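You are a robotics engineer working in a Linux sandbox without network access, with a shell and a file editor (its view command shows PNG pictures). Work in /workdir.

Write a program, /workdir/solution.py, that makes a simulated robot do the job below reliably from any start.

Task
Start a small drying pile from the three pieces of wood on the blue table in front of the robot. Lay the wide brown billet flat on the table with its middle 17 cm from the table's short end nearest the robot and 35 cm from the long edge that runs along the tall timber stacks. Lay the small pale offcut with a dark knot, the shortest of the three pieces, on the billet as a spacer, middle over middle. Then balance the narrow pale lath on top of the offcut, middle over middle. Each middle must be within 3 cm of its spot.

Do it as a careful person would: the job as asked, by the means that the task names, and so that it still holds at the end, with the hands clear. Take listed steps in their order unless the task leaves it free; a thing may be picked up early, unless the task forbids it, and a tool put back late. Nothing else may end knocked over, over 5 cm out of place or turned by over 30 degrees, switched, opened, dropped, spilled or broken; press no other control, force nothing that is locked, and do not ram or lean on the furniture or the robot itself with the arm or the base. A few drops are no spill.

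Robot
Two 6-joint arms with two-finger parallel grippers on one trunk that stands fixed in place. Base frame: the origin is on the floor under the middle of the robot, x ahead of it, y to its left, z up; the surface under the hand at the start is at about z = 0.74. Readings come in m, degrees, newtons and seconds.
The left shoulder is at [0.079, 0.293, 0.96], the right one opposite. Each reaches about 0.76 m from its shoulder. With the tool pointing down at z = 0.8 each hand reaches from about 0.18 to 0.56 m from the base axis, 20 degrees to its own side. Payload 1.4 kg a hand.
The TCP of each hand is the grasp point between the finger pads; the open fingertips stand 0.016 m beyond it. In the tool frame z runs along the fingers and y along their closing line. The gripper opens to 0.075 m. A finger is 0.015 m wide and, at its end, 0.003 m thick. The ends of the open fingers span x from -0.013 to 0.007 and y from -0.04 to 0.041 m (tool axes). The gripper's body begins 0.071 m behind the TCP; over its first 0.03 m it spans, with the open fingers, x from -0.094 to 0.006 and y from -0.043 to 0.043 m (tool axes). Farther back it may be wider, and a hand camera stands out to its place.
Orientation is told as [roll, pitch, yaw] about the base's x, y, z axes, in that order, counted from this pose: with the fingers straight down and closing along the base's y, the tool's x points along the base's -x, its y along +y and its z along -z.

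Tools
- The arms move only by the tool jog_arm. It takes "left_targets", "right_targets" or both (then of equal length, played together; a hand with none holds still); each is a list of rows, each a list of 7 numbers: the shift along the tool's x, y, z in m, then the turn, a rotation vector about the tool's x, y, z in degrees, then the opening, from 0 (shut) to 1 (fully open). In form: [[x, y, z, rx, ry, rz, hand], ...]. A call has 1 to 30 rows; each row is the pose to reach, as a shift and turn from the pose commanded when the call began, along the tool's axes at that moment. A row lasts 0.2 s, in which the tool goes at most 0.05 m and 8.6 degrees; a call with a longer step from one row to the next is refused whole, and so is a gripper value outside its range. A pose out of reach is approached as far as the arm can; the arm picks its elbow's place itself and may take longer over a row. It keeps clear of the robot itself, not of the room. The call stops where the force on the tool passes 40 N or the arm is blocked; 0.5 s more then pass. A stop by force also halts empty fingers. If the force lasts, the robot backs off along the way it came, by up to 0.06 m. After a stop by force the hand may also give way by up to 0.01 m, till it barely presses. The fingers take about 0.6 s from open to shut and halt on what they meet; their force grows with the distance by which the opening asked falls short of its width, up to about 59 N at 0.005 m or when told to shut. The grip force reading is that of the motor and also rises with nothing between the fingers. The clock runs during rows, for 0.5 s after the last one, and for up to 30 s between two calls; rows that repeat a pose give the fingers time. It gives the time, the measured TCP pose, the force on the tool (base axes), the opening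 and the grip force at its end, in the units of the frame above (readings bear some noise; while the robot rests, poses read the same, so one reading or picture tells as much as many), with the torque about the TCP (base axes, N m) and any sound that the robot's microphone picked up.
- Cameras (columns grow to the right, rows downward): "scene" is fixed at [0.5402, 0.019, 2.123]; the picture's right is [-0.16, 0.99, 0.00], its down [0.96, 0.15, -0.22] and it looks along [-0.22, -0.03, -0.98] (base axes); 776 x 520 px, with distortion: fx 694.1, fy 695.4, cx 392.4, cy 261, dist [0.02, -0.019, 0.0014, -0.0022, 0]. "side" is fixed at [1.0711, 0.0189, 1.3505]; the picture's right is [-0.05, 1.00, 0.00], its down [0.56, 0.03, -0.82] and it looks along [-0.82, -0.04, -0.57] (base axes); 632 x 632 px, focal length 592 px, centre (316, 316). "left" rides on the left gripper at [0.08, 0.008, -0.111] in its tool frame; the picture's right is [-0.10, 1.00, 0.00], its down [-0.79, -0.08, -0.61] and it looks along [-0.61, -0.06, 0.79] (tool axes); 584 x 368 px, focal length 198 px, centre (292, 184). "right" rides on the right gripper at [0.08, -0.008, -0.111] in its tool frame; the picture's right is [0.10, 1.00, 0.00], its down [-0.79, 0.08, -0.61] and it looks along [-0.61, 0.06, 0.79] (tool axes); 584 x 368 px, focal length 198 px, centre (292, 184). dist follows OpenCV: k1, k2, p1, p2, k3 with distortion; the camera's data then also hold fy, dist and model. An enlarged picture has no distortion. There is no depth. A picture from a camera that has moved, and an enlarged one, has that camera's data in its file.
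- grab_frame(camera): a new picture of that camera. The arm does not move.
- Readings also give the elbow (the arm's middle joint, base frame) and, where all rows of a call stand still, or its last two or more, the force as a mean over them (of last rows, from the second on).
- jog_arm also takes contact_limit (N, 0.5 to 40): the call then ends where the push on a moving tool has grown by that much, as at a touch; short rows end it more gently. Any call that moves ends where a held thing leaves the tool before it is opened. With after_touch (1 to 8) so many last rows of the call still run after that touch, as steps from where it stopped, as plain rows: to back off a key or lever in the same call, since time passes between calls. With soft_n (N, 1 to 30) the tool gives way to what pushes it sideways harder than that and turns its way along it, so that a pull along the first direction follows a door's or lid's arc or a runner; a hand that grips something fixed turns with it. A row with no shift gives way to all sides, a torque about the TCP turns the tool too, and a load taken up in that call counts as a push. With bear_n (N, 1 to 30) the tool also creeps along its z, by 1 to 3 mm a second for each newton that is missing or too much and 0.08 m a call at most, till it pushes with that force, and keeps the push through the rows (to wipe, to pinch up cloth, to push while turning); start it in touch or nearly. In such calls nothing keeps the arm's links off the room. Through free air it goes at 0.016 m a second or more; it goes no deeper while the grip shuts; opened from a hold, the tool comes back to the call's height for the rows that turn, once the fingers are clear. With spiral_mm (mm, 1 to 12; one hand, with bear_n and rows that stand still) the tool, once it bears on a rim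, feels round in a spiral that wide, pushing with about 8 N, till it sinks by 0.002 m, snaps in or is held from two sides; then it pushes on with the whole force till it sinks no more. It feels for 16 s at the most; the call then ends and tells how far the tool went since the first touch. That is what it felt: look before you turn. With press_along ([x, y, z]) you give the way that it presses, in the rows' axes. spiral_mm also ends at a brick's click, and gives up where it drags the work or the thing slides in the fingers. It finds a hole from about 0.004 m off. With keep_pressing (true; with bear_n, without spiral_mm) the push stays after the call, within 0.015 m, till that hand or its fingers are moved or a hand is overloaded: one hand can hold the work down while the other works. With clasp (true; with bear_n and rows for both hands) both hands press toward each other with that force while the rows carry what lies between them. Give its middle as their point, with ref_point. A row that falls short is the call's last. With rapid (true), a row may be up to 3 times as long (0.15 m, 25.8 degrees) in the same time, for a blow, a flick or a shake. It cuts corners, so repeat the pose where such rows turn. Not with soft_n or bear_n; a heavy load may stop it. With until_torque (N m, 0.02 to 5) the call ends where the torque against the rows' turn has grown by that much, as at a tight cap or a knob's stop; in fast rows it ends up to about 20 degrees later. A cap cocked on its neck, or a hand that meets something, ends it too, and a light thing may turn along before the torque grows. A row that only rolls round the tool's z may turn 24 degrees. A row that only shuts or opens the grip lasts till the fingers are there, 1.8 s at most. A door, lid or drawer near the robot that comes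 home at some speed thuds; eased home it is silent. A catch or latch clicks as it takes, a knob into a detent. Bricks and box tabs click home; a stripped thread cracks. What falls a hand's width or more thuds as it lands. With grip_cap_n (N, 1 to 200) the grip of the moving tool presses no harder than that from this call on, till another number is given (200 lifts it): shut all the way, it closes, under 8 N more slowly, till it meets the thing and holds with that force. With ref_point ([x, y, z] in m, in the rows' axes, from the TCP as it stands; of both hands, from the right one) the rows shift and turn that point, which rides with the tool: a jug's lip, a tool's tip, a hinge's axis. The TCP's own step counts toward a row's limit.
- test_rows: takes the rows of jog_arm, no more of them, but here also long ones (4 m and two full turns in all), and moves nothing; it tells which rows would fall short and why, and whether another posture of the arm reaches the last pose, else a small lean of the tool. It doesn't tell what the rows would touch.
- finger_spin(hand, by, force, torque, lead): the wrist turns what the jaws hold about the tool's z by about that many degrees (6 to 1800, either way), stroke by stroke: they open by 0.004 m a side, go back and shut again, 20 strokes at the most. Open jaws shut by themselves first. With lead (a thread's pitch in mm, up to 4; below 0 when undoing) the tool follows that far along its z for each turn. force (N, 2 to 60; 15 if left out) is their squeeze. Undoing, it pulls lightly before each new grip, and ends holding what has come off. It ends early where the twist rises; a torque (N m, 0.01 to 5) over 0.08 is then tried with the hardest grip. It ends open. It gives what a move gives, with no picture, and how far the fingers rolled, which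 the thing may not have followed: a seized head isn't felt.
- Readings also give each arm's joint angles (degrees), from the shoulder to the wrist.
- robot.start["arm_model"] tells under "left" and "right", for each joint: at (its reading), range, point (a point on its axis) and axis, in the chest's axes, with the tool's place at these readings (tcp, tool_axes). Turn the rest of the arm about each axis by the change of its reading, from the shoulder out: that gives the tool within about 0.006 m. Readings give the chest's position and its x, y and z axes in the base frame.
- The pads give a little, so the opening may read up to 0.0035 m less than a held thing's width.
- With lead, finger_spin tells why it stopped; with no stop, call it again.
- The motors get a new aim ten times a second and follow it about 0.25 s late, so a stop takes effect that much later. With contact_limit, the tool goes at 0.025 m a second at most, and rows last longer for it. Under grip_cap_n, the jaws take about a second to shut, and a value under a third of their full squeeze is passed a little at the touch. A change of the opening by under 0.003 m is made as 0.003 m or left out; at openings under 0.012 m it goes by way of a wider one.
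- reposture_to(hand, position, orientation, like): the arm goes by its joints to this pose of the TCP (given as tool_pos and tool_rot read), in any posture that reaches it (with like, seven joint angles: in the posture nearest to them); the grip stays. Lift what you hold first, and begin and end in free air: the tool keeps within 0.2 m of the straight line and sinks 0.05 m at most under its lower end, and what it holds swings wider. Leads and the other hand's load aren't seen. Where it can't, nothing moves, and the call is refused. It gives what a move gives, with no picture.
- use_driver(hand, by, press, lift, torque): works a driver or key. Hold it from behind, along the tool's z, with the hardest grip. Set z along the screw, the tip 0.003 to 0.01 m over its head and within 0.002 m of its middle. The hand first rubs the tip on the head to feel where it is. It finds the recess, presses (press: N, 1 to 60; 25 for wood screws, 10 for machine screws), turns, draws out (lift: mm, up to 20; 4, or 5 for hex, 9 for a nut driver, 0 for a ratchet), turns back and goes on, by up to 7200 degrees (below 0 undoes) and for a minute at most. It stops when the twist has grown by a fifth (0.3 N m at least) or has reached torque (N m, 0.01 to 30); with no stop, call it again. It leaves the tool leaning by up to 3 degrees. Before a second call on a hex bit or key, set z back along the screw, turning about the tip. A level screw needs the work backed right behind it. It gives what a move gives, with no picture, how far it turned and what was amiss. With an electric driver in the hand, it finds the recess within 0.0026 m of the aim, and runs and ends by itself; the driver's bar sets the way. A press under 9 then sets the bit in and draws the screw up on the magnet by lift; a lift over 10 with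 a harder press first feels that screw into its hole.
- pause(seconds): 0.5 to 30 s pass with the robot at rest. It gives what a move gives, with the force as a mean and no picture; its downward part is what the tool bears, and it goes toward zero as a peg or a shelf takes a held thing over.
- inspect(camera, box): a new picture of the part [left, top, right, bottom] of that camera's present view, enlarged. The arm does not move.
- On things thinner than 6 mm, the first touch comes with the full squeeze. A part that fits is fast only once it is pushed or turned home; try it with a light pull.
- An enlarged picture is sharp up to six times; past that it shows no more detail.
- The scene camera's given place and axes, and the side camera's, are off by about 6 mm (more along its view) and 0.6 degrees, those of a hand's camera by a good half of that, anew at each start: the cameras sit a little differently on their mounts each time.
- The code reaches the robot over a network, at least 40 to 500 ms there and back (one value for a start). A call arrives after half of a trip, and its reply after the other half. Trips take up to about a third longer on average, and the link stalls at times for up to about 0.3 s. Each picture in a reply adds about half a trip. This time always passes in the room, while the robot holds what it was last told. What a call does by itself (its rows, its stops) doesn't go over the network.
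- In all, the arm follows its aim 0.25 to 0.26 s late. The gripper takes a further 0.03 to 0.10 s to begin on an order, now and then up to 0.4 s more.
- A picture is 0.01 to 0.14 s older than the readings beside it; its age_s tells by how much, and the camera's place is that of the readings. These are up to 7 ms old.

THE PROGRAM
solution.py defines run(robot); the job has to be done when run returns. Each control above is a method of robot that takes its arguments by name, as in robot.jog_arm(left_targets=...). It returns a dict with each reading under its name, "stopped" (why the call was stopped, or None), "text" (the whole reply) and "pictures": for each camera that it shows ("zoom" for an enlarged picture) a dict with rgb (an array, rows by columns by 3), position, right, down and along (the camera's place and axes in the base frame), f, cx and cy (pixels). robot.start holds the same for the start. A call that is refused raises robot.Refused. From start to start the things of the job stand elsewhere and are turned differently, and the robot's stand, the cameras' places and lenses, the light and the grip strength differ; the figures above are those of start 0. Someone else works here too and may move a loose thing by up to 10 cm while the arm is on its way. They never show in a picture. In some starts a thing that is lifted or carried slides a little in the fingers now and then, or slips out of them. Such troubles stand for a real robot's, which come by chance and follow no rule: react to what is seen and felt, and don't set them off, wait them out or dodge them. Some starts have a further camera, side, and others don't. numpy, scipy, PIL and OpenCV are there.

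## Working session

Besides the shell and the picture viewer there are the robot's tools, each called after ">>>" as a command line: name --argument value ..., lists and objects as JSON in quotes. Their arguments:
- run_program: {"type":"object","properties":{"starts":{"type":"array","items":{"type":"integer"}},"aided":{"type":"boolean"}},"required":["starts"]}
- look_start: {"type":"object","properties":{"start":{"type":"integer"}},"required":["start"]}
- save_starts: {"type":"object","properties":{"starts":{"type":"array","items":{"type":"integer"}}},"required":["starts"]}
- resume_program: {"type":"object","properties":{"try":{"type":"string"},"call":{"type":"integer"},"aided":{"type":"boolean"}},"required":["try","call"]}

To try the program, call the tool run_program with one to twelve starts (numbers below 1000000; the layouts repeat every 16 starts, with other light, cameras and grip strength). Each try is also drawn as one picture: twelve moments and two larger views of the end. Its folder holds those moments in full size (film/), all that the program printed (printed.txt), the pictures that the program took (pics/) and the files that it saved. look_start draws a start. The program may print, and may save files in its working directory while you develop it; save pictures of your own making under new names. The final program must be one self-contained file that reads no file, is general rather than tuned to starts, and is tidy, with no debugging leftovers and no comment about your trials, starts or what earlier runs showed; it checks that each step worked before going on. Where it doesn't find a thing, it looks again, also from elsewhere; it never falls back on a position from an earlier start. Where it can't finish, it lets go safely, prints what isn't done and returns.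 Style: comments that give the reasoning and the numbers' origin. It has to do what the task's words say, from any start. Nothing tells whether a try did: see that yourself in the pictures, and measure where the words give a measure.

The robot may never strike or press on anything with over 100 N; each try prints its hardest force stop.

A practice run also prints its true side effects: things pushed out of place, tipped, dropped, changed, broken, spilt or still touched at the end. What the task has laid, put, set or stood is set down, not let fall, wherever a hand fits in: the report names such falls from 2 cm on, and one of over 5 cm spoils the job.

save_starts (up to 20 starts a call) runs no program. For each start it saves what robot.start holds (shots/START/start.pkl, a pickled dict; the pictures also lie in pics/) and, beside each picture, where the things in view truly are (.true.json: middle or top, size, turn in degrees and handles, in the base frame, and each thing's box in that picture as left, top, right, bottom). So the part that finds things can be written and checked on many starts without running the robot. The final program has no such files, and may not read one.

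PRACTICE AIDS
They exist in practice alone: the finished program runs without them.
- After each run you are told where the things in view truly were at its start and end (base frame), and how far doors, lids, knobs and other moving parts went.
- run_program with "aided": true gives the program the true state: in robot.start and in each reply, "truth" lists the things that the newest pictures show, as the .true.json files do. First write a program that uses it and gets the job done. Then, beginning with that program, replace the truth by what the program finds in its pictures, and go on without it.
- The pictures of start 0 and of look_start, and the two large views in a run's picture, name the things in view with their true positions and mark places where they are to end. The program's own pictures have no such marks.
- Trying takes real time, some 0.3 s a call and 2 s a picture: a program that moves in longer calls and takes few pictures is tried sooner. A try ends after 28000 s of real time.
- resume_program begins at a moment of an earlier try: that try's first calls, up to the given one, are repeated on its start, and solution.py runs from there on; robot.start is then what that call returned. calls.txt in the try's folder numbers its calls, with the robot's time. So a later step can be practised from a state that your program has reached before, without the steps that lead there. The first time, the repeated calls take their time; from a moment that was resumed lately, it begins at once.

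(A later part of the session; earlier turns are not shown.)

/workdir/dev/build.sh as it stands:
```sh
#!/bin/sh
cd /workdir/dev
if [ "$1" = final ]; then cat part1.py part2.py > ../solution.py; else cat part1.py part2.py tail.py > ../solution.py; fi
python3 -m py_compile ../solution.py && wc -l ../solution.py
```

View /workdir/pics/o.png

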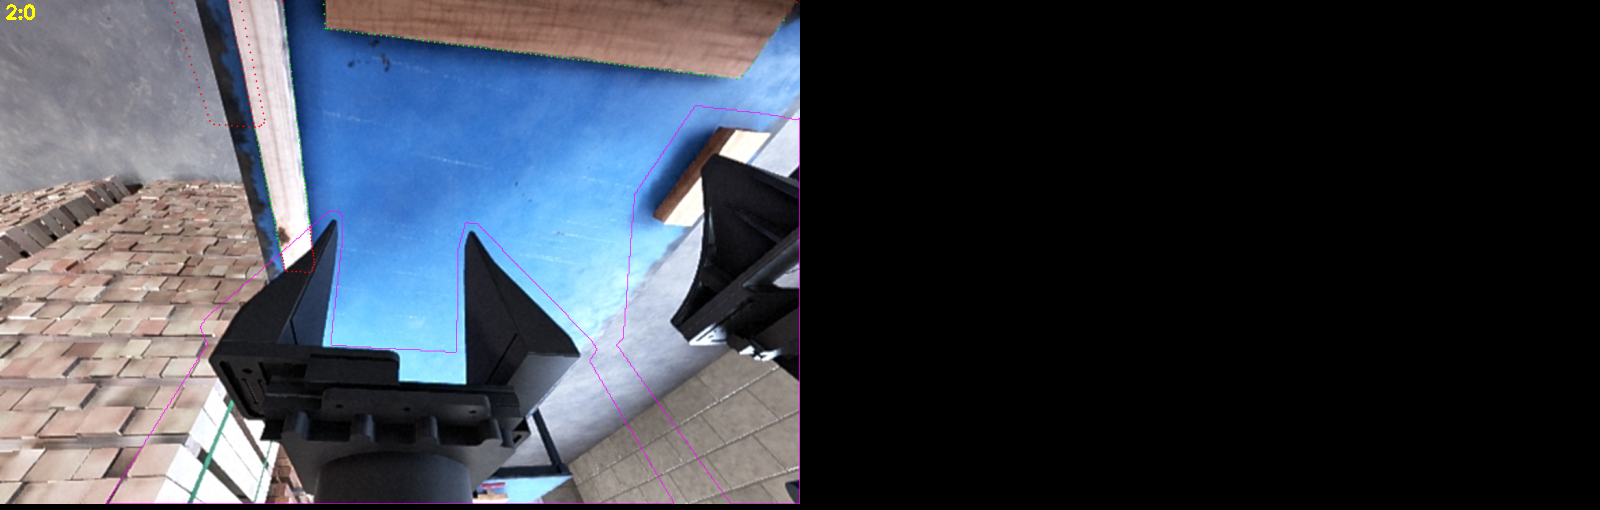

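>>> run_program --starts '[30097,30032,30004,30087,30056,30114,30085,30012,30117,30073,30049,30020]' --aided true

```text
start 30097: the program ran to its end; ended at 179 s after 149 calls; force stops 0; side effects: none; picture: runs/033_start30097/film.png
truly, at the start (base frame, m): wide wooden billet middle [0.311, 0.023, 0.749], turned 180.0 degrees; far table top top [0.32, -0.08, 0.74], turned 90.0 degrees; wooden offcut middle [0.464, 0.176, 0.751], turned 90.0 degrees; short pale lath middle [0.456, -0.27, 0.751], turned 90.0 degrees
truly, at the end (base frame, m): wide wooden billet middle [0.324, -0.077, 0.749], turned 144.0 degrees; far table top top [0.32, -0.08, 0.74], turned 90.0 degrees; wooden offcut middle [0.325, -0.078, 0.77], turned 55.0 degrees; short pale lath middle [0.324, -0.077, 0.792], turned 145.0 degrees
carry billet right 0 0 0; carry offcut left 0 0 -10; carry lath right 0 0 0; The pile stands.
clock 178.5

start 30032: the program ran to its end; ended at 208 s after 169 calls; force stops 0; side effects: none; picture: runs/033_start30032/film.png
truly, at the start (base frame, m): wide wooden billet middle [0.228, 0.066, 0.749], turned -180.0 degrees; far table top top [0.37, -0.03, 0.74], turned 90.0 degrees; wooden offcut middle [0.412, 0.29, 0.751], turned 90.0 degrees; short pale lath middle [0.44, -0.293, 0.751], turned 90.0 degrees
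truly, at the end (base frame, m): wide wooden billet middle [0.371, -0.027, 0.749], turned -180.0 degrees; far table top top [0.37, -0.03, 0.74], turned 90.0 degrees; wooden offcut middle [0.37, -0.032, 0.77], turned 90.0 degrees; short pale lath middle [0.371, -0.025, 0.792], turned -180.0 degrees
draw billet left draw 10; carry billet left 0 180 0; carry offcut left 0 0 0; carry lath right 0 0 0; The pile stands.
clock 207.9

start 30004: the program ran to its end; ended at 209 s after 154 calls; force stops 0; side effects: none; picture: runs/033_start30004/film.png
truly, at the start (base frame, m): wide wooden billet middle [0.357, 0.035, 0.749], turned -180.0 degrees; far table top top [0.42, -0.03, 0.74], turned 90.0 degrees; wooden offcut middle [0.471, 0.266, 0.751], turned 90.0 degrees; short pale lath middle [0.538, -0.29, 0.751], turned 90.0 degrees
truly, at the end (base frame, m): wide wooden billet middle [0.425, -0.02, 0.749], turned -180.0 degrees; far table top top [0.42, -0.03, 0.74], turned 90.0 degrees; wooden offcut middle [0.427, -0.028, 0.77], turned 90.0 degrees; short pale lath middle [0.43, -0.027, 0.792], turned 180.0 degrees
carry billet right 0 0 0; carry offcut left 0 0 -10; carry lath right 0 0 -10; The pile stands.
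clock 208.7

start 30087: the program ran to its end; ended at 191 s after 142 calls; force stops 0; side effects: none; picture: runs/033_start30087/film.png
truly, at the start (base frame, m): wide wooden billet middle [0.268, -0.035, 0.749], turned 180.0 degrees; far table top top [0.37, -0.08, 0.74], turned 90.0 degrees; wooden offcut middle [0.347, 0.237, 0.751], turned 90.0 degrees; short pale lath middle [0.515, -0.356, 0.751], turned 90.0 degrees
truly, at the end (base frame, m): wide wooden billet middle [0.375, -0.077, 0.749], turned 180.0 degrees; far table top top [0.37, -0.08, 0.74], turned 90.0 degrees; wooden offcut middle [0.376, -0.085, 0.77], turned 90.0 degrees; short pale lath middle [0.376, -0.087, 0.792], turned 180.0 degrees
carry billet right 0 0 0; carry offcut left 0 0 -18; carry lath right 0 0 -10; The pile stands.
clock 190.2

start 30056: the program ran to its end; ended at 239 s after 199 calls; force stops 0; side effects: none; picture: runs/033_start30056/film.png
truly, at the start (base frame, m): wide wooden billet middle [0.405, -0.008, 0.749], turned 180.0 degrees; far table top top [0.37, -0.08, 0.74], turned 90.0 degrees; wooden offcut middle [0.52, 0.179, 0.751], turned 90.0 degrees; short pale lath middle [0.69, -0.29, 0.751], turned 90.0 degrees
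truly, at the end (base frame, m): wide wooden billet middle [0.372, -0.077, 0.749], turned 180.0 degrees; far table top top [0.37, -0.08, 0.74], turned 90.0 degrees; wooden offcut middle [0.374, -0.08, 0.77], turned 90.0 degrees; short pale lath middle [0.371, -0.078, 0.792], turned 180.0 degrees
carry billet right 0 0 0; carry offcut left 0 0 -10; carry lath right -0.2 0 -25; carry lath right 0 0 0; The pile stands.
clock 239.0

start 30114: the program ran to its end; ended at 218 s after 147 calls; force stops 0; side effects: none; picture: runs/033_start30114/film.png
truly, at the start (base frame, m): wide wooden billet middle [0.271, -0.037, 0.749], turned 180.0 degrees; far table top top [0.37, -0.03, 0.74], turned 90.0 degrees; wooden offcut middle [0.341, 0.233, 0.751], turned 90.0 degrees; short pale lath middle [0.429, -0.297, 0.751], turned 90.0 degrees
truly, at the end (base frame, m): wide wooden billet middle [0.374, -0.024, 0.749], turned 155.0 degrees; far table top top [0.37, -0.03, 0.74], turned 90.0 degrees; wooden offcut middle [0.372, -0.022, 0.77], turned 64.0 degrees; short pale lath middle [0.372, -0.02, 0.792], turned 155.0 degrees
carry billet right 0 0 0; carry offcut left 0 0 -10; carry lath right 0 0 0; The pile stands.
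clock 217.3

start 30085: the program ran to its end; ended at 182 s after 154 calls; force stops 0; side effects: none; picture: runs/033_start30085/film.png
truly, at the start (base frame, m): wide wooden billet middle [0.368, -0.003, 0.749], turned 180.0 degrees; far table top top [0.42, -0.08, 0.74], turned 90.0 degrees; wooden offcut middle [0.478, 0.229, 0.751], turned 90.0 degrees; short pale lath middle [0.527, -0.365, 0.751], turned 90.0 degrees
truly, at the end (base frame, m): wide wooden billet middle [0.427, -0.066, 0.749], turned -180.0 degrees; far table top top [0.42, -0.08, 0.74], turned 90.0 degrees; wooden offcut middle [0.43, -0.062, 0.77], turned 89.0 degrees; short pale lath middle [0.433, -0.057, 0.792], turned 180.0 degrees
carry billet right 0 0 0; carry offcut left 0 0 -25; carry lath right 0 0 -10; The pile stands.
clock 181.8

start 30012: the program ran to its end; ended at 175 s after 143 calls; force stops 0; side effects: none; picture: runs/033_start30012/film.png
truly, at the start (base frame, m): wide wooden billet middle [0.261, -0.041, 0.749], turned 180.0 degrees; far table top top [0.37, -0.08, 0.74], turned 90.0 degrees; wooden offcut middle [0.294, 0.219, 0.751], turned 90.0 degrees; short pale lath middle [0.444, -0.393, 0.751], turned 90.0 degrees
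truly, at the end (base frame, m): wide wooden billet middle [0.372, -0.073, 0.749], turned 180.0 degrees; far table top top [0.37, -0.08, 0.74], turned 90.0 degrees; wooden offcut middle [0.373, -0.074, 0.77], turned 89.0 degrees; short pale lath middle [0.376, -0.069, 0.792], turned 180.0 degrees
carry billet right 0 0 0; carry offcut left 0 0 -10; carry lath right 0 0 0; The pile stands.
clock 174.4

start 30117: the program ran to its end; ended at 179 s after 149 calls; force stops 0; side effects: none; picture: runs/033_start30117/film.png
truly, at the start (base frame, m): wide wooden billet middle [0.368, -0.003, 0.749], turned 180.0 degrees; far table top top [0.42, -0.08, 0.74], turned 90.0 degrees; wooden offcut middle [0.478, 0.229, 0.751], turned 90.0 degrees; short pale lath middle [0.527, -0.365, 0.751], turned 90.0 degrees
truly, at the end (base frame, m): wide wooden billet middle [0.42, -0.081, 0.749], turned 180.0 degrees; far table top top [0.42, -0.08, 0.74], turned 90.0 degrees; wooden offcut middle [0.424, -0.079, 0.77], turned 90.0 degrees; short pale lath middle [0.423, -0.081, 0.792], turned 179.0 degrees
carry billet right 0 0 0; carry offcut left 0 0 -32; carry lath right 0 0 -10; The pile stands.
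clock 178.9

start 30073: the program ran to its end; ended at 258 s after 164 calls; force stops 0; side effects: none; picture: runs/033_start30073/film.png
truly, at the start (base frame, m): wide wooden billet middle [0.186, -0.086, 0.749], turned 180.0 degrees; far table top top [0.32, -0.08, 0.74], turned 90.0 degrees; wooden offcut middle [0.332, 0.193, 0.751], turned 90.0 degrees; short pale lath middle [0.346, -0.366, 0.751], turned 90.0 degrees
truly, at the end (base frame, m): wide wooden billet middle [0.318, -0.068, 0.749], turned 153.0 degrees; far table top top [0.32, -0.08, 0.74], turned 90.0 degrees; wooden offcut middle [0.318, -0.067, 0.77], turned 62.0 degrees; short pale lath middle [0.321, -0.061, 0.792], turned 153.0 degrees
draw billet right draw 10; carry billet left 0 180 0; carry offcut left 0 0 0; carry lath right 0 0 0; The pile stands.
clock 257.4

start 30049: the program ran to its end; ended at 197 s after 149 calls; force stops 0; side effects: none; picture: runs/033_start30049/film.png
truly, at the start (base frame, m): wide wooden billet middle [0.311, 0.023, 0.749], turned 180.0 degrees; far table top top [0.32, -0.08, 0.74], turned 90.0 degrees; wooden offcut middle [0.464, 0.176, 0.751], turned 90.0 degrees; short pale lath middle [0.456, -0.27, 0.751], turned 90.0 degrees
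truly, at the end (base frame, m): wide wooden billet middle [0.324, -0.075, 0.749], turned 150.0 degrees; far table top top [0.32, -0.08, 0.74], turned 90.0 degrees; wooden offcut middle [0.325, -0.074, 0.77], turned 59.0 degrees; short pale lath middle [0.321, -0.076, 0.792], turned 150.0 degrees
carry billet right 0 0 0; carry offcut left 0 0 -10; carry lath right 0 0 0; The pile stands.
clock 196.8

start 30020: the program ran to its end; ended at 217 s after 153 calls; force stops 0; side effects: none; picture: runs/033_start30020/film.png
truly, at the start (base frame, m): wide wooden billet middle [0.357, 0.035, 0.749], turned -180.0 degrees; far table top top [0.42, -0.03, 0.74], turned 90.0 degrees; wooden offcut middle [0.471, 0.266, 0.751], turned 90.0 degrees; short pale lath middle [0.538, -0.29, 0.751], turned 90.0 degrees
truly, at the end (base frame, m): wide wooden billet middle [0.426, -0.027, 0.749], turned 179.0 degrees; far table top top [0.42, -0.03, 0.74], turned 90.0 degrees; wooden offcut middle [0.43, -0.036, 0.77], turned 89.0 degrees; short pale lath middle [0.429, -0.036, 0.792], turned 179.0 degrees
carry billet right 0 0 0; carry offcut left 0 0 -18; carry lath right 0 0 -10; The pile stands.
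clock 216.2
```

```bash
cd /workdir/dev; cat fbuild.sh; cat fault*.py | head -90; sh fbuild.sh "FAULT='move'; SEED=7; VICTIMS=['billet','offcut','lath']; WHEN=(0.2,0.95); DIST=(0.02,0.1); TURN=20"
```

```text
#!/bin/sh
cd /workdir/dev
(cat part1.py part2.py tail.py; echo "$1"; cat faults.py) > ../solution.py; python3 -m py_compile ../solution.py

# ---- FAULT INJECTION (practice only)
_rng=None; _state={'drop':None,'done':set()}
_run1=run
def run(robot):
    global _rng
    _rng=np.random.default_rng(int(abs(robot.start['left_tool_pos'][2]*1e4)+abs(robot.start['right_tool_pos'][1]*1e7))+SEED)
    _state['victim']=VICTIMS[_rng.integers(len(VICTIMS))]; print('victim',_state['victim'])
    _run1(robot)
if FAULT=='drop':
    _way=Job.way_to
    def _w2(self,arm,target):
        p=_way(self,arm,target)
        if arm.load==_state['victim'] and 'drop' not in _state['done']:
            _state['done'].add('drop'); _state['drop']=int(_rng.uniform(*WHEN)*len(p)); _t('!! will drop after',_state['drop'],'of',len(p))
        return p
    Job.way_to=_w2
    _jog=_Proxy.jog_arm
    def _j2(s,**k):
        h=[x for x in k if 'targets' in x][0]
        if _state['drop'] is not None:
            rows=[list(r) for r in k[h]]
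            if _state['drop']<len(rows):
                i=min(_state['drop'],max(len(rows)-3,0))
                for r in rows[i:i+3]: r[6]=1.0
                k[h]=rows; _state['drop']=None
            else: _state['drop']-=len(rows)
        return _jog(s,**k)
    _Proxy.jog_arm=_j2
if FAULT=='move':
    _nm=Planner.next_move
    def _n2(self,pieces):
        v=_state['victim']
        if self.open_steps(pieces)[0]==v and 'move' not in _state['done']:
            _state['done'].add('move'); true=pieces[v]
            for _ in range(30):
                a=_rng.uniform(0,6.28); d=_rng.uniform(*DIST)
                pieces[v]=shifted(true,(d*np.cos(a),d*np.sin(a),0))@frame(yaw=_rng.uniform(-TURN,TURN))
                if room_round(v,pieces[v],without(pieces,v))>0.005 and self.table.inset(footprint(v,pieces[v])).min()>0:
                    m=_nm(self,pieces)
                    if m and m.name==v:
                        _t('!! moved',v,(inv(true)@pieces[v])[:2,3]*1000,'%.0f'%turn_between(true,pieces[v])); return m
            pieces[v]=true
        return _nm(self,pieces)
    Planner.next_move=_n2
```

>>> run_program --starts '[19000,19001,19002,19003,19004,19005,19006,19007,19008,19009]' --aided true

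```text
start 19000: the program ran to its end; ended at 273 s after 202 calls; force stops 0; side effects: none; picture: runs/034_start19000/film.png
truly, at the start (base frame, m): wide wooden billet middle [0.405, -0.008, 0.749], turned 180.0 degrees; far table top top [0.37, -0.08, 0.74], turned 90.0 degrees; wooden offcut middle [0.52, 0.179, 0.751], turned 90.0 degrees; short pale lath middle [0.69, -0.29, 0.751], turned 90.0 degrees
truly, at the end (base frame, m): wide wooden billet middle [0.371, -0.075, 0.749], turned 180.0 degrees; far table top top [0.37, -0.08, 0.74], turned 90.0 degrees; wooden offcut middle [0.372, -0.079, 0.77], turned 90.0 degrees; short pale lath middle [0.366, -0.077, 0.792], turned 180.0 degrees
victim lath
carry billet right 0 0 0; carry offcut left 0 0 -10; carry lath right -0.2 0 -32; Setback: not where it should be: lath.
carry lath right -0.2 0 -25; carry lath right 0 0 0; The pile stands.
clock 272.9

start 19001: the program ran to its end; ended at 283 s after 169 calls; force stops 0; side effects: none; picture: runs/034_start19001/film.png
truly, at the start (base frame, m): wide wooden billet middle [0.186, -0.086, 0.749], turned 180.0 degrees; far table top top [0.32, -0.08, 0.74], turned 90.0 degrees; wooden offcut middle [0.332, 0.193, 0.751], turned 90.0 degrees; short pale lath middle [0.346, -0.366, 0.751], turned 90.0 degrees
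truly, at the end (base frame, m): wide wooden billet middle [0.326, -0.078, 0.749], turned -160.0 degrees; far table top top [0.32, -0.08, 0.74], turned 90.0 degrees; wooden offcut middle [0.328, -0.074, 0.77], turned 110.0 degrees; short pale lath middle [0.329, -0.07, 0.792], turned -160.0 degrees
victim lath
draw billet right draw 10; carry billet right 0 0 0; carry offcut left 0 0 0; carry lath right 0.2 0 0; Setback: not where it should be: lath.
carry lath right 0 0 0; The pile stands.
clock 281.8

start 19002: the program ran to its end; ended at 203 s after 166 calls; force stops 0; side effects: none; picture: runs/034_start19002/film.png
truly, at the start (base frame, m): wide wooden billet middle [0.34, 0.1, 0.749], turned 180.0 degrees; far table top top [0.47, 0.02, 0.74], turned 90.0 degrees; wooden offcut middle [0.463, 0.282, 0.751], turned 90.0 degrees; short pale lath middle [0.609, -0.277, 0.751], turned 90.0 degrees
truly, at the end (base frame, m): wide wooden billet middle [0.473, 0.025, 0.749], turned -155.0 degrees; far table top top [0.47, 0.02, 0.74], turned 90.0 degrees; wooden offcut middle [0.48, 0.022, 0.77], turned 114.0 degrees; short pale lath middle [0.485, 0.025, 0.792], turned 175.0 degrees
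victim lath
carry billet left 0 180 -18; carry offcut left 0 0 -18; carry lath right 0 0 -32; Setback: not where it should be: lath.
carry lath right 0 0 -25; The pile stands.
clock 202.5

start 19003: the program ran to its end; ended at 228 s after 174 calls; force stops 0; side effects: none; picture: runs/034_start19003/film.png
truly, at the start (base frame, m): wide wooden billet middle [0.241, 0.027, 0.749], turned 180.0 degrees; far table top top [0.37, -0.08, 0.74], turned 90.0 degrees; wooden offcut middle [0.456, 0.238, 0.751], turned 90.0 degrees; short pale lath middle [0.505, -0.358, 0.751], turned 90.0 degrees
truly, at the end (base frame, m): wide wooden billet middle [0.376, -0.074, 0.749], turned 180.0 degrees; far table top top [0.37, -0.08, 0.74], turned 90.0 degrees; wooden offcut middle [0.378, -0.075, 0.77], turned 90.0 degrees; short pale lath middle [0.376, -0.069, 0.792], turned 180.0 degrees
victim offcut
draw billet right draw 10; carry billet left 0 180 -10; carry offcut left 0 0 -10; Setback: not where it should be: offcut.
carry offcut left 0 0 -18; carry lath right 0 0 0; The pile stands.
clock 228.2

start 19004: the program ran to its end; ended at 199 s after 151 calls; force stops 0; side effects: none; picture: runs/034_start19004/film.png
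truly, at the start (base frame, m): wide wooden billet middle [0.261, -0.041, 0.749], turned 180.0 degrees; far table top top [0.37, -0.08, 0.74], turned 90.0 degrees; wooden offcut middle [0.294, 0.219, 0.751], turned 90.0 degrees; short pale lath middle [0.444, -0.393, 0.751], turned 90.0 degrees
truly, at the end (base frame, m): wide wooden billet middle [0.371, -0.075, 0.749], turned 179.0 degrees; far table top top [0.37, -0.08, 0.74], turned 90.0 degrees; wooden offcut middle [0.369, -0.077, 0.77], turned -76.0 degrees; short pale lath middle [0.371, -0.071, 0.792], turned 179.0 degrees
victim billet
carry billet right 0 0 0; Setback: not where it should be: billet.
carry billet right 0 0 10; carry offcut left 0 0 0; carry lath right 0 0 0; The pile stands.
clock 198.6

start 19005: the program ran to its end; ended at 238 s after 155 calls; force stops 0; side effects: none; picture: runs/034_start19005/film.png
truly, at the start (base frame, m): wide wooden billet middle [0.317, -0.018, 0.749], turned -180.0 degrees; far table top top [0.42, -0.03, 0.74], turned 90.0 degrees; wooden offcut middle [0.425, 0.264, 0.751], turned 90.0 degrees; short pale lath middle [0.569, -0.161, 0.751], turned 90.0 degrees
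truly, at the end (base frame, m): wide wooden billet middle [0.429, -0.019, 0.749], turned 140.0 degrees; far table top top [0.42, -0.03, 0.74], turned 90.0 degrees; wooden offcut middle [0.428, -0.022, 0.77], turned 50.0 degrees; short pale lath middle [0.433, -0.019, 0.792], turned 140.0 degrees
victim billet
carry billet left 0 180 0; Setback: not where it should be: billet.
carry billet right 0 0 -10; carry offcut left 0 0 -18; carry lath right 0 0 -25; The pile stands.
clock 237.2

start 19006: the program ran to its end; ended at 185 s after 153 calls; force stops 0; side effects: none; picture: runs/034_start19006/film.png
truly, at the start (base frame, m): wide wooden billet middle [0.241, -0.055, 0.749], turned 180.0 degrees; far table top top [0.37, -0.08, 0.74], turned 90.0 degrees; wooden offcut middle [0.341, 0.24, 0.751], turned 90.0 degrees; short pale lath middle [0.509, -0.394, 0.751], turned 90.0 degrees
truly, at the end (base frame, m): wide wooden billet middle [0.374, -0.073, 0.749], turned -180.0 degrees; far table top top [0.37, -0.08, 0.74], turned 90.0 degrees; wooden offcut middle [0.377, -0.079, 0.77], turned 90.0 degrees; short pale lath middle [0.377, -0.074, 0.792], turned 180.0 degrees
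victim offcut
carry billet right 0 0 -25; carry offcut left -0.4 0 0; Setback: not where it should be: offcut.
carry offcut left 0 0 -10; carry lath right 0 0 -10; The pile stands.
clock 185.2

start 19007: the program ran to its end; ended at 217 s after 146 calls; force stops 0; side effects: none; picture: runs/034_start19007/film.png
truly, at the start (base frame, m): wide wooden billet middle [0.235, -0.031, 0.749], turned 180.0 degrees; far table top top [0.37, -0.08, 0.74], turned 90.0 degrees; wooden offcut middle [0.433, 0.197, 0.751], turned 90.0 degrees; short pale lath middle [0.518, -0.247, 0.751], turned 90.0 degrees
truly, at the end (base frame, m): wide wooden billet middle [0.379, -0.071, 0.749], turned 150.0 degrees; far table top top [0.37, -0.08, 0.74], turned 90.0 degrees; wooden offcut middle [0.38, -0.075, 0.77], turned 60.0 degrees; short pale lath middle [0.381, -0.075, 0.792], turned 150.0 degrees
victim billet
carry billet right 0 0 0; carry offcut left 0 0 -18; carry lath right 0 0 -10; The pile stands.
clock 216.6

start 19008: the program ran to its end; ended at 289 s after 175 calls; force stops 0; side effects: none; picture: runs/034_start19008/film.png
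truly, at the start (base frame, m): wide wooden billet middle [0.228, 0.066, 0.749], turned -180.0 degrees; far table top top [0.37, -0.03, 0.74], turned 90.0 degrees; wooden offcut middle [0.412, 0.29, 0.751], turned 90.0 degrees; short pale lath middle [0.44, -0.293, 0.751], turned 90.0 degrees
truly, at the end (base frame, m): wide wooden billet middle [0.375, -0.019, 0.749], turned 175.0 degrees; far table top top [0.37, -0.03, 0.74], turned 90.0 degrees; wooden offcut middle [0.377, -0.025, 0.77], turned 85.0 degrees; short pale lath middle [0.379, -0.023, 0.792], turned 175.0 degrees
victim offcut
draw billet left draw 10; carry billet left 0 180 0; carry offcut left 0 0 0; Setback: not where it should be: offcut.
carry offcut left 0 0 -10; carry lath right 0 0 0; The pile stands.
clock 288.5

start 19009: the program ran to its end; ended at 210 s after 159 calls; force stops 0; side effects: none; picture: runs/034_start19009/film.png
truly, at the start (base frame, m): wide wooden billet middle [0.311, 0.023, 0.749], turned 180.0 degrees; far table top top [0.32, -0.08, 0.74], turned 90.0 degrees; wooden offcut middle [0.464, 0.176, 0.751], turned 90.0 degrees; short pale lath middle [0.456, -0.27, 0.751], turned 90.0 degrees
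truly, at the end (base frame, m): wide wooden billet middle [0.319, -0.088, 0.749], turned 150.0 degrees; far table top top [0.32, -0.08, 0.74], turned 90.0 degrees; wooden offcut middle [0.321, -0.084, 0.77], turned 59.0 degrees; short pale lath middle [0.318, -0.087, 0.792], turned 150.0 degrees
victim lath
Setback: not where it should be: billet.
carry billet right 0 0 0; carry offcut left 0 0 -10; carry lath right 0 0 0; Setback: not where it should be: lath.
carry lath right 0 0 -10; The pile stands.
clock 209.8
```

```bash
cd /workdir/dev; export OMP_NUM_THREADS=1; grep -n "look#[0-6] \|!!" ../runs/034_start19009/trace.txt | cut -c1-420; i=$(grep -m1 ASTRAY ../runs/034_start19009/trace.txt | sed 's/look#\([0-9]*\).*/\1/'); python3 ov.py 034_start19009 $i
```

```text
3:look#0 
4:look#1 | b [299.4  20.6 749. ] [ 0.  -0.  90.4] err [-11.6  -2.4   0. ] tilt 0 | o [455.  182.7 751.5] [ 0.  -0.  -0.2] err [-9.   6.7  0.5] tilt 0 | l [ 453.8 -273.7  751. ] [0.  0.  0.5] err [-2.2 -3.7  0. ] tilt 0 
6:look#2 l dhand [-12.8  14.9  -5.5] [ 0.6  0.8 -0.4] drift [-12.8  14.9  -5.5] [ 0.6  0.8 -0.4] | b [299.7  26.5 749. ] [-0.   0.  90.4] err [-11.3   3.5   0. ] tilt 0 | o [450.2 182.1 751.5] [0.  0.  0.3] err [-13.8   6.1   0.5] tilt 0 | l [ 453.9 -273.7  751. ] [-0.  -0.   0.5] err [-2.1 -3.7 -0. ] tilt 0 ASTRAY [set(), {'billet'}]
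8:look#3 | b [299.3  20.2 749. ] [-0.  -0.  90.4] err [-11.7  -2.8   0. ] tilt 0 | o [455.1 182.9 751.5] [ 0. -0.  0.] err [-8.9  6.9  0.5] tilt 0 | l [ 453.9 -273.7  751. ] [0.  0.  0.5] err [-2.1 -3.7  0. ] tilt 0 
10:look#4 l dhand [-12.3  14.2  -5.1] [ 0.7  0.9 -0.4] drift [-12.3  14.2  -5.1] [ 0.7  0.9 -0.4] | b [299.6  26.5 749. ] [-0.   0.  90.4] err [-11.4   3.5   0. ] tilt 0 | o [450.3 182.1 751.5] [0.  0.  0.4] err [-13.7   6.1   0.5] tilt 0 | l [ 454.  -273.7  751. ] [ 0.  -0.   0.5] err [-2.  -3.7 -0. ] tilt 0 ASTRAY [set(), {'billet'}]
13:look#5 r dhand [-4.9 -5.4  4.7] [-0.1  0.9  0.8] drift [-4.9 -5.4  4.7] [-0.1  0.9  0.8] | b [299.4  20.5 749. ] [-0.   0.  90.5] err [-11.6  -2.5   0. ] tilt 0 | o [454.5 182.8 751.5] [0.  0.  0.4] err [-9.5  6.8  0.5] tilt 0 | l [ 453.4 -274.   751. ] [ 0.  -0.   0.7] err [-2.6 -4.  -0. ] tilt 0 
17:look#6 r dhand [-2.2 -0.  -5.6] [-0.6 -0.3 -0.2] drift [-7.1 -5.4 -0.9] [-0.7  0.6  0.6] | b [299.4  20.1 749. ] [ 0.  -0.  90.4] err [-11.6  -2.9   0. ] tilt 0 | l [ 454.  -273.7  751. ] [0.  0.  0.5] err [-2.  -3.7  0. ] tilt 0 | o [455.  182.7 751.5] [0.  0.  0.4] err [-9.   6.7  0.5] tilt 0 
105:!! moved lath [-54.1 -16.8] 8
109:!! Setback('not where it should be: lath')
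2 0 {'billet': (169, 169, False), 'offcut': (64, 64, False), 'lath': (30, 30, False)} [set(), {'billet'}]
2 1 {'billet': (112, 101, True), 'offcut': (48, 38, False), 'lath': (132, 126, False)} [set(), {'billet'}]
```

View /workdir/pics/o.png

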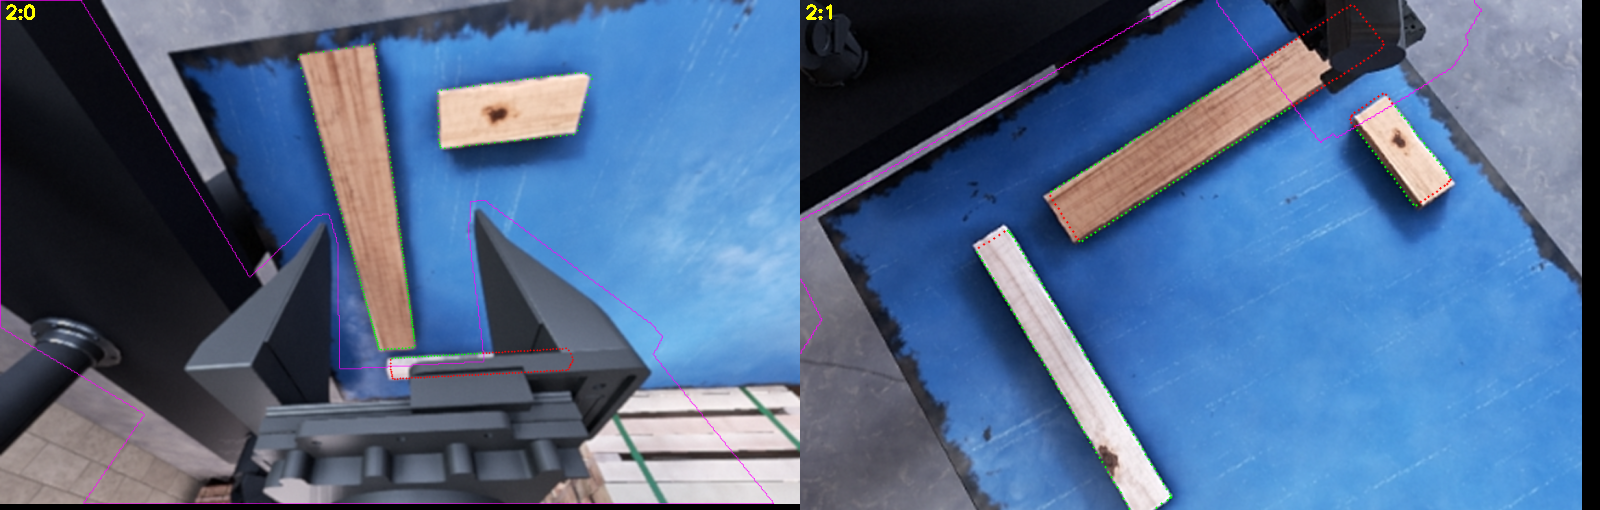

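```bash
cd /workdir/dev; sh fbuild.sh "FAULT='drop'; SEED=11; VICTIMS=['billet','offcut','lath']; WHEN=(0.2,0.95); DIST=(0.02,0.1); TURN=20"
```

```text
(no output)
```

>>> run_program --starts '[19010,19011,19012,19013,19014,19015,19016,19017,19018,19019]' --aided true

```text
start 19010: the program ran to its end; ended at 210 s after 176 calls; force stops 0; side effects: none; picture: runs/035_start19010/film.png
truly, at the start (base frame, m): wide wooden billet middle [0.271, -0.037, 0.749], turned 180.0 degrees; far table top top [0.37, -0.03, 0.74], turned 90.0 degrees; wooden offcut middle [0.341, 0.233, 0.751], turned 90.0 degrees; short pale lath middle [0.429, -0.297, 0.751], turned 90.0 degrees
truly, at the end (base frame, m): wide wooden billet middle [0.371, -0.021, 0.749], turned 155.0 degrees; far table top top [0.37, -0.03, 0.74], turned 90.0 degrees; wooden offcut middle [0.372, -0.021, 0.77], turned 65.0 degrees; short pale lath middle [0.371, -0.019, 0.792], turned 155.0 degrees
victim lath
carry billet right 0 0 0; carry offcut left 0 0 0; carry lath right 0 0 0; Setback: the lath has slipped out of the fingers.
carry lath right 0 0 -10; The pile stands.
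clock 209.6

start 19011: the program ran to its end; ended at 295 s after 234 calls; force stops 0; side effects: none; picture: runs/035_start19011/film.png
truly, at the start (base frame, m): wide wooden billet middle [0.235, -0.136, 0.749], turned 180.0 degrees; far table top top [0.37, -0.13, 0.74], turned 90.0 degrees; wooden offcut middle [0.261, 0.174, 0.751], turned 90.0 degrees; short pale lath middle [0.467, -0.302, 0.751], turned 90.0 degrees
truly, at the end (base frame, m): wide wooden billet middle [0.373, -0.132, 0.749], turned 179.0 degrees; far table top top [0.37, -0.13, 0.74], turned 90.0 degrees; wooden offcut middle [0.374, -0.132, 0.77], turned 89.0 degrees; short pale lath middle [0.375, -0.132, 0.792], turned 179.0 degrees
victim offcut
carry lath right 0 0 0; draw billet right draw 18; carry billet right 0 0 0; carry offcut left 0 0 10; Setback: the offcut has slipped out of the fingers.
carry offcut right 0 0 -10; carry lath right 0 0 0; The pile stands.
clock 294.6

start 19012: the program ran to its end; ended at 239 s after 179 calls; force stops 0; side effects: none; picture: runs/035_start19012/film.png
truly, at the start (base frame, m): wide wooden billet middle [0.357, 0.035, 0.749], turned 180.0 degrees; far table top top [0.42, -0.03, 0.74], turned 90.0 degrees; wooden offcut middle [0.471, 0.266, 0.751], turned 90.0 degrees; short pale lath middle [0.538, -0.29, 0.751], turned 90.0 degrees
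truly, at the end (base frame, m): wide wooden billet middle [0.423, -0.023, 0.749], turned 180.0 degrees; far table top top [0.42, -0.03, 0.74], turned 90.0 degrees; wooden offcut middle [0.426, -0.032, 0.77], turned 90.0 degrees; short pale lath middle [0.429, -0.031, 0.792], turned 179.0 degrees
victim lath
carry billet right 0 0 0; carry offcut left 0 0 -10; carry lath right 0 0 -10; Setback: the lath has slipped out of the fingers.
carry lath right 0 0 -18; The pile stands.
clock 238.1

start 19013: the program ran to its end; ended at 209 s after 177 calls; force stops 0; side effects: none; picture: runs/035_start19013/film.png
truly, at the start (base frame, m): wide wooden billet middle [0.368, -0.003, 0.749], turned 180.0 degrees; far table top top [0.42, -0.08, 0.74], turned 90.0 degrees; wooden offcut middle [0.478, 0.229, 0.751], turned 90.0 degrees; short pale lath middle [0.527, -0.365, 0.751], turned 90.0 degrees
truly, at the end (base frame, m): wide wooden billet middle [0.415, -0.077, 0.749], turned 180.0 degrees; far table top top [0.42, -0.08, 0.74], turned 90.0 degrees; wooden offcut middle [0.418, -0.075, 0.77], turned 90.0 degrees; short pale lath middle [0.417, -0.077, 0.792], turned -180.0 degrees
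victim offcut
carry billet right 0 0 0; carry offcut left 0 0 -18; Setback: the offcut has slipped out of the fingers.
carry offcut right 0 180 -18; carry lath right 0 0 -10; The pile stands.
clock 209.3

start 19014: the program ran to its end; ended at 293 s after 170 calls; force stops 0; side effects: none; picture: runs/035_start19014/film.png
truly, at the start (base frame, m): wide wooden billet middle [0.248, -0.122, 0.749], turned 180.0 degrees; far table top top [0.37, -0.13, 0.74], turned 90.0 degrees; wooden offcut middle [0.313, 0.162, 0.751], turned 90.0 degrees; short pale lath middle [0.437, -0.423, 0.751], turned 90.0 degrees
truly, at the end (base frame, m): wide wooden billet middle [0.371, -0.127, 0.749], turned 180.0 degrees; far table top top [0.37, -0.13, 0.74], turned 90.0 degrees; wooden offcut middle [0.374, -0.125, 0.77], turned 60.0 degrees; short pale lath middle [0.373, -0.122, 0.792], turned 180.0 degrees
victim billet
carry billet right 0 0 0; Setback: the billet has slipped out of the fingers.
carry billet right 0 0 10; carry offcut right 0 180 10; carry lath right 0 0 0; The pile stands.
clock 292.4

start 19015: the program ran to its end; ended at 240 s after 177 calls; force stops 0; side effects: none; picture: runs/035_start19015/film.png
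truly, at the start (base frame, m): wide wooden billet middle [0.268, -0.035, 0.749], turned 180.0 degrees; far table top top [0.37, -0.08, 0.74], turned 90.0 degrees; wooden offcut middle [0.347, 0.237, 0.751], turned 90.0 degrees; short pale lath middle [0.515, -0.356, 0.751], turned 90.0 degrees
truly, at the end (base frame, m): wide wooden billet middle [0.374, -0.07, 0.749], turned -180.0 degrees; far table top top [0.37, -0.08, 0.74], turned 90.0 degrees; wooden offcut middle [0.376, -0.077, 0.77], turned 90.0 degrees; short pale lath middle [0.375, -0.077, 0.792], turned 180.0 degrees
victim lath
carry billet right 0 0 0; carry offcut left 0 0 -10; carry lath right 0 0 -10; Setback: the lath has slipped out of the fingers.
carry lath right 0 0 0; The pile stands.
clock 239.7

start 19016: the program ran to its end; ended at 335 s after 229 calls; force stops 0; side effects: none; picture: runs/035_start19016/film.png
truly, at the start (base frame, m): wide wooden billet middle [0.405, -0.008, 0.749], turned -180.0 degrees; far table top top [0.37, -0.08, 0.74], turned 90.0 degrees; wooden offcut middle [0.52, 0.179, 0.751], turned 90.0 degrees; short pale lath middle [0.69, -0.29, 0.751], turned 90.0 degrees
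truly, at the end (base frame, m): wide wooden billet middle [0.376, -0.068, 0.749], turned -180.0 degrees; far table top top [0.37, -0.08, 0.74], turned 90.0 degrees; wooden offcut middle [0.378, -0.069, 0.77], turned 90.0 degrees; short pale lath middle [0.378, -0.068, 0.792], turned -180.0 degrees
victim billet
carry billet right 0 0 0; Setback: the billet has slipped out of the fingers.
carry billet right 0 0 -10; carry offcut left 0 0 -10; carry lath right -0.2 0 -25; carry lath right 0 0 0; The pile stands.
clock 334.8

start 19017: the program ran to its end; ended at 257 s after 194 calls; force stops 0; side effects: none; picture: runs/035_start19017/film.png
truly, at the start (base frame, m): wide wooden billet middle [0.186, -0.086, 0.749], turned 180.0 degrees; far table top top [0.32, -0.08, 0.74], turned 90.0 degrees; wooden offcut middle [0.332, 0.193, 0.751], turned 90.0 degrees; short pale lath middle [0.346, -0.366, 0.751], turned 90.0 degrees
truly, at the end (base frame, m): wide wooden billet middle [0.328, -0.074, 0.749], turned -160.0 degrees; far table top top [0.32, -0.08, 0.74], turned 90.0 degrees; wooden offcut middle [0.33, -0.072, 0.77], turned 109.0 degrees; short pale lath middle [0.332, -0.071, 0.792], turned -160.0 degrees
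victim offcut
draw billet right draw 10; carry billet left 0 180 -10; carry offcut left 0 0 0; Setback: the offcut has slipped out of the fingers.
carry offcut left 0 180 0; carry lath right 0 0 0; The pile stands.
clock 256.4

start 19018: the program ran to its end; ended at 242 s after 188 calls; force stops 0; side effects: none; picture: runs/035_start19018/film.png
truly, at the start (base frame, m): wide wooden billet middle [0.34, 0.1, 0.749], turned 180.0 degrees; far table top top [0.47, 0.02, 0.74], turned 90.0 degrees; wooden offcut middle [0.463, 0.282, 0.751], turned 90.0 degrees; short pale lath middle [0.609, -0.277, 0.751], turned 90.0 degrees
truly, at the end (base frame, m): wide wooden billet middle [0.468, 0.019, 0.749], turned -19.0 degrees; far table top top [0.47, 0.02, 0.74], turned 90.0 degrees; wooden offcut middle [0.472, 0.014, 0.77], turned 70.0 degrees; short pale lath middle [0.472, 0.012, 0.792], turned 161.0 degrees
victim billet
carry billet left 0 180 0; Setback: the billet has slipped out of the fingers.
carry billet left 0 180 0; carry offcut left 0 0 -18; carry lath right 0 0 -25; The pile stands.
clock 242.1

start 19019: the program ran to its end; ended at 255 s after 202 calls; force stops 0; side effects: none; picture: runs/035_start19019/film.png
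truly, at the start (base frame, m): wide wooden billet middle [0.241, 0.027, 0.749], turned -180.0 degrees; far table top top [0.37, -0.08, 0.74], turned 90.0 degrees; wooden offcut middle [0.456, 0.238, 0.751], turned 90.0 degrees; short pale lath middle [0.505, -0.358, 0.751], turned 90.0 degrees
truly, at the end (base frame, m): wide wooden billet middle [0.37, -0.07, 0.749], turned 180.0 degrees; far table top top [0.37, -0.08, 0.74], turned 90.0 degrees; wooden offcut middle [0.37, -0.069, 0.77], turned 89.0 degrees; short pale lath middle [0.37, -0.062, 0.792], turned -180.0 degrees
victim lath
draw billet left draw 10; carry billet right 0 0 0; carry offcut left 0 0 -10; carry lath right 0 0 0; Setback: the lath has slipped out of the fingers.
carry lath right 0 0 -10; The pile stands.
clock 255.3
```

```bash
cd /workdir/dev; sh build.sh final; cd ..; grep -nE "open\(|pickle|truth|sleep|print\(" solution.py; awk 'length>100' solution.py; python3 -m pyflakes solution.py 2>&1 | head; grep -niE "#.*\b(start [0-9]|trial|tried|practice|earlier run|debug|todo)" solution.py; md5sum solution.py; ls runs | grep -c start4000
```

```text
1381 ../solution.py
135:def footprint(name, pose, grow=0.0):
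503:    outline = footprint(name, flat)
506:        shared = overlap(outline, footprint(other, pose, -0.002))
887:    outline = footprint(name, pose)
888:    return min([gap(outline, footprint(other, others[other])) for other in others], default=1.0)
904:        too_near = plate_edge + 0.06 - footprint(name, waypoint)[:, 0].min()
954:            outline, later = footprint(name, pose), without(pieces, name, *under)
979:                        and self.table.inset(footprint(name, pose)).min() > 0.02):
1032:                    or self.table.inset(footprint(name, swept[-1])).min() < 0):
1365:                    print(f"There is no way to get the {undone[0]} to its place.")
1369:                print(f"Setback: {trouble}.")
1381:    print(f"Not done: laying the {', the '.join(undone)}." if undone else "The pile stands.")
python3.13: No module named pyflakes
43e5946f11a0e84328484028799e4881  solution.py
0
```

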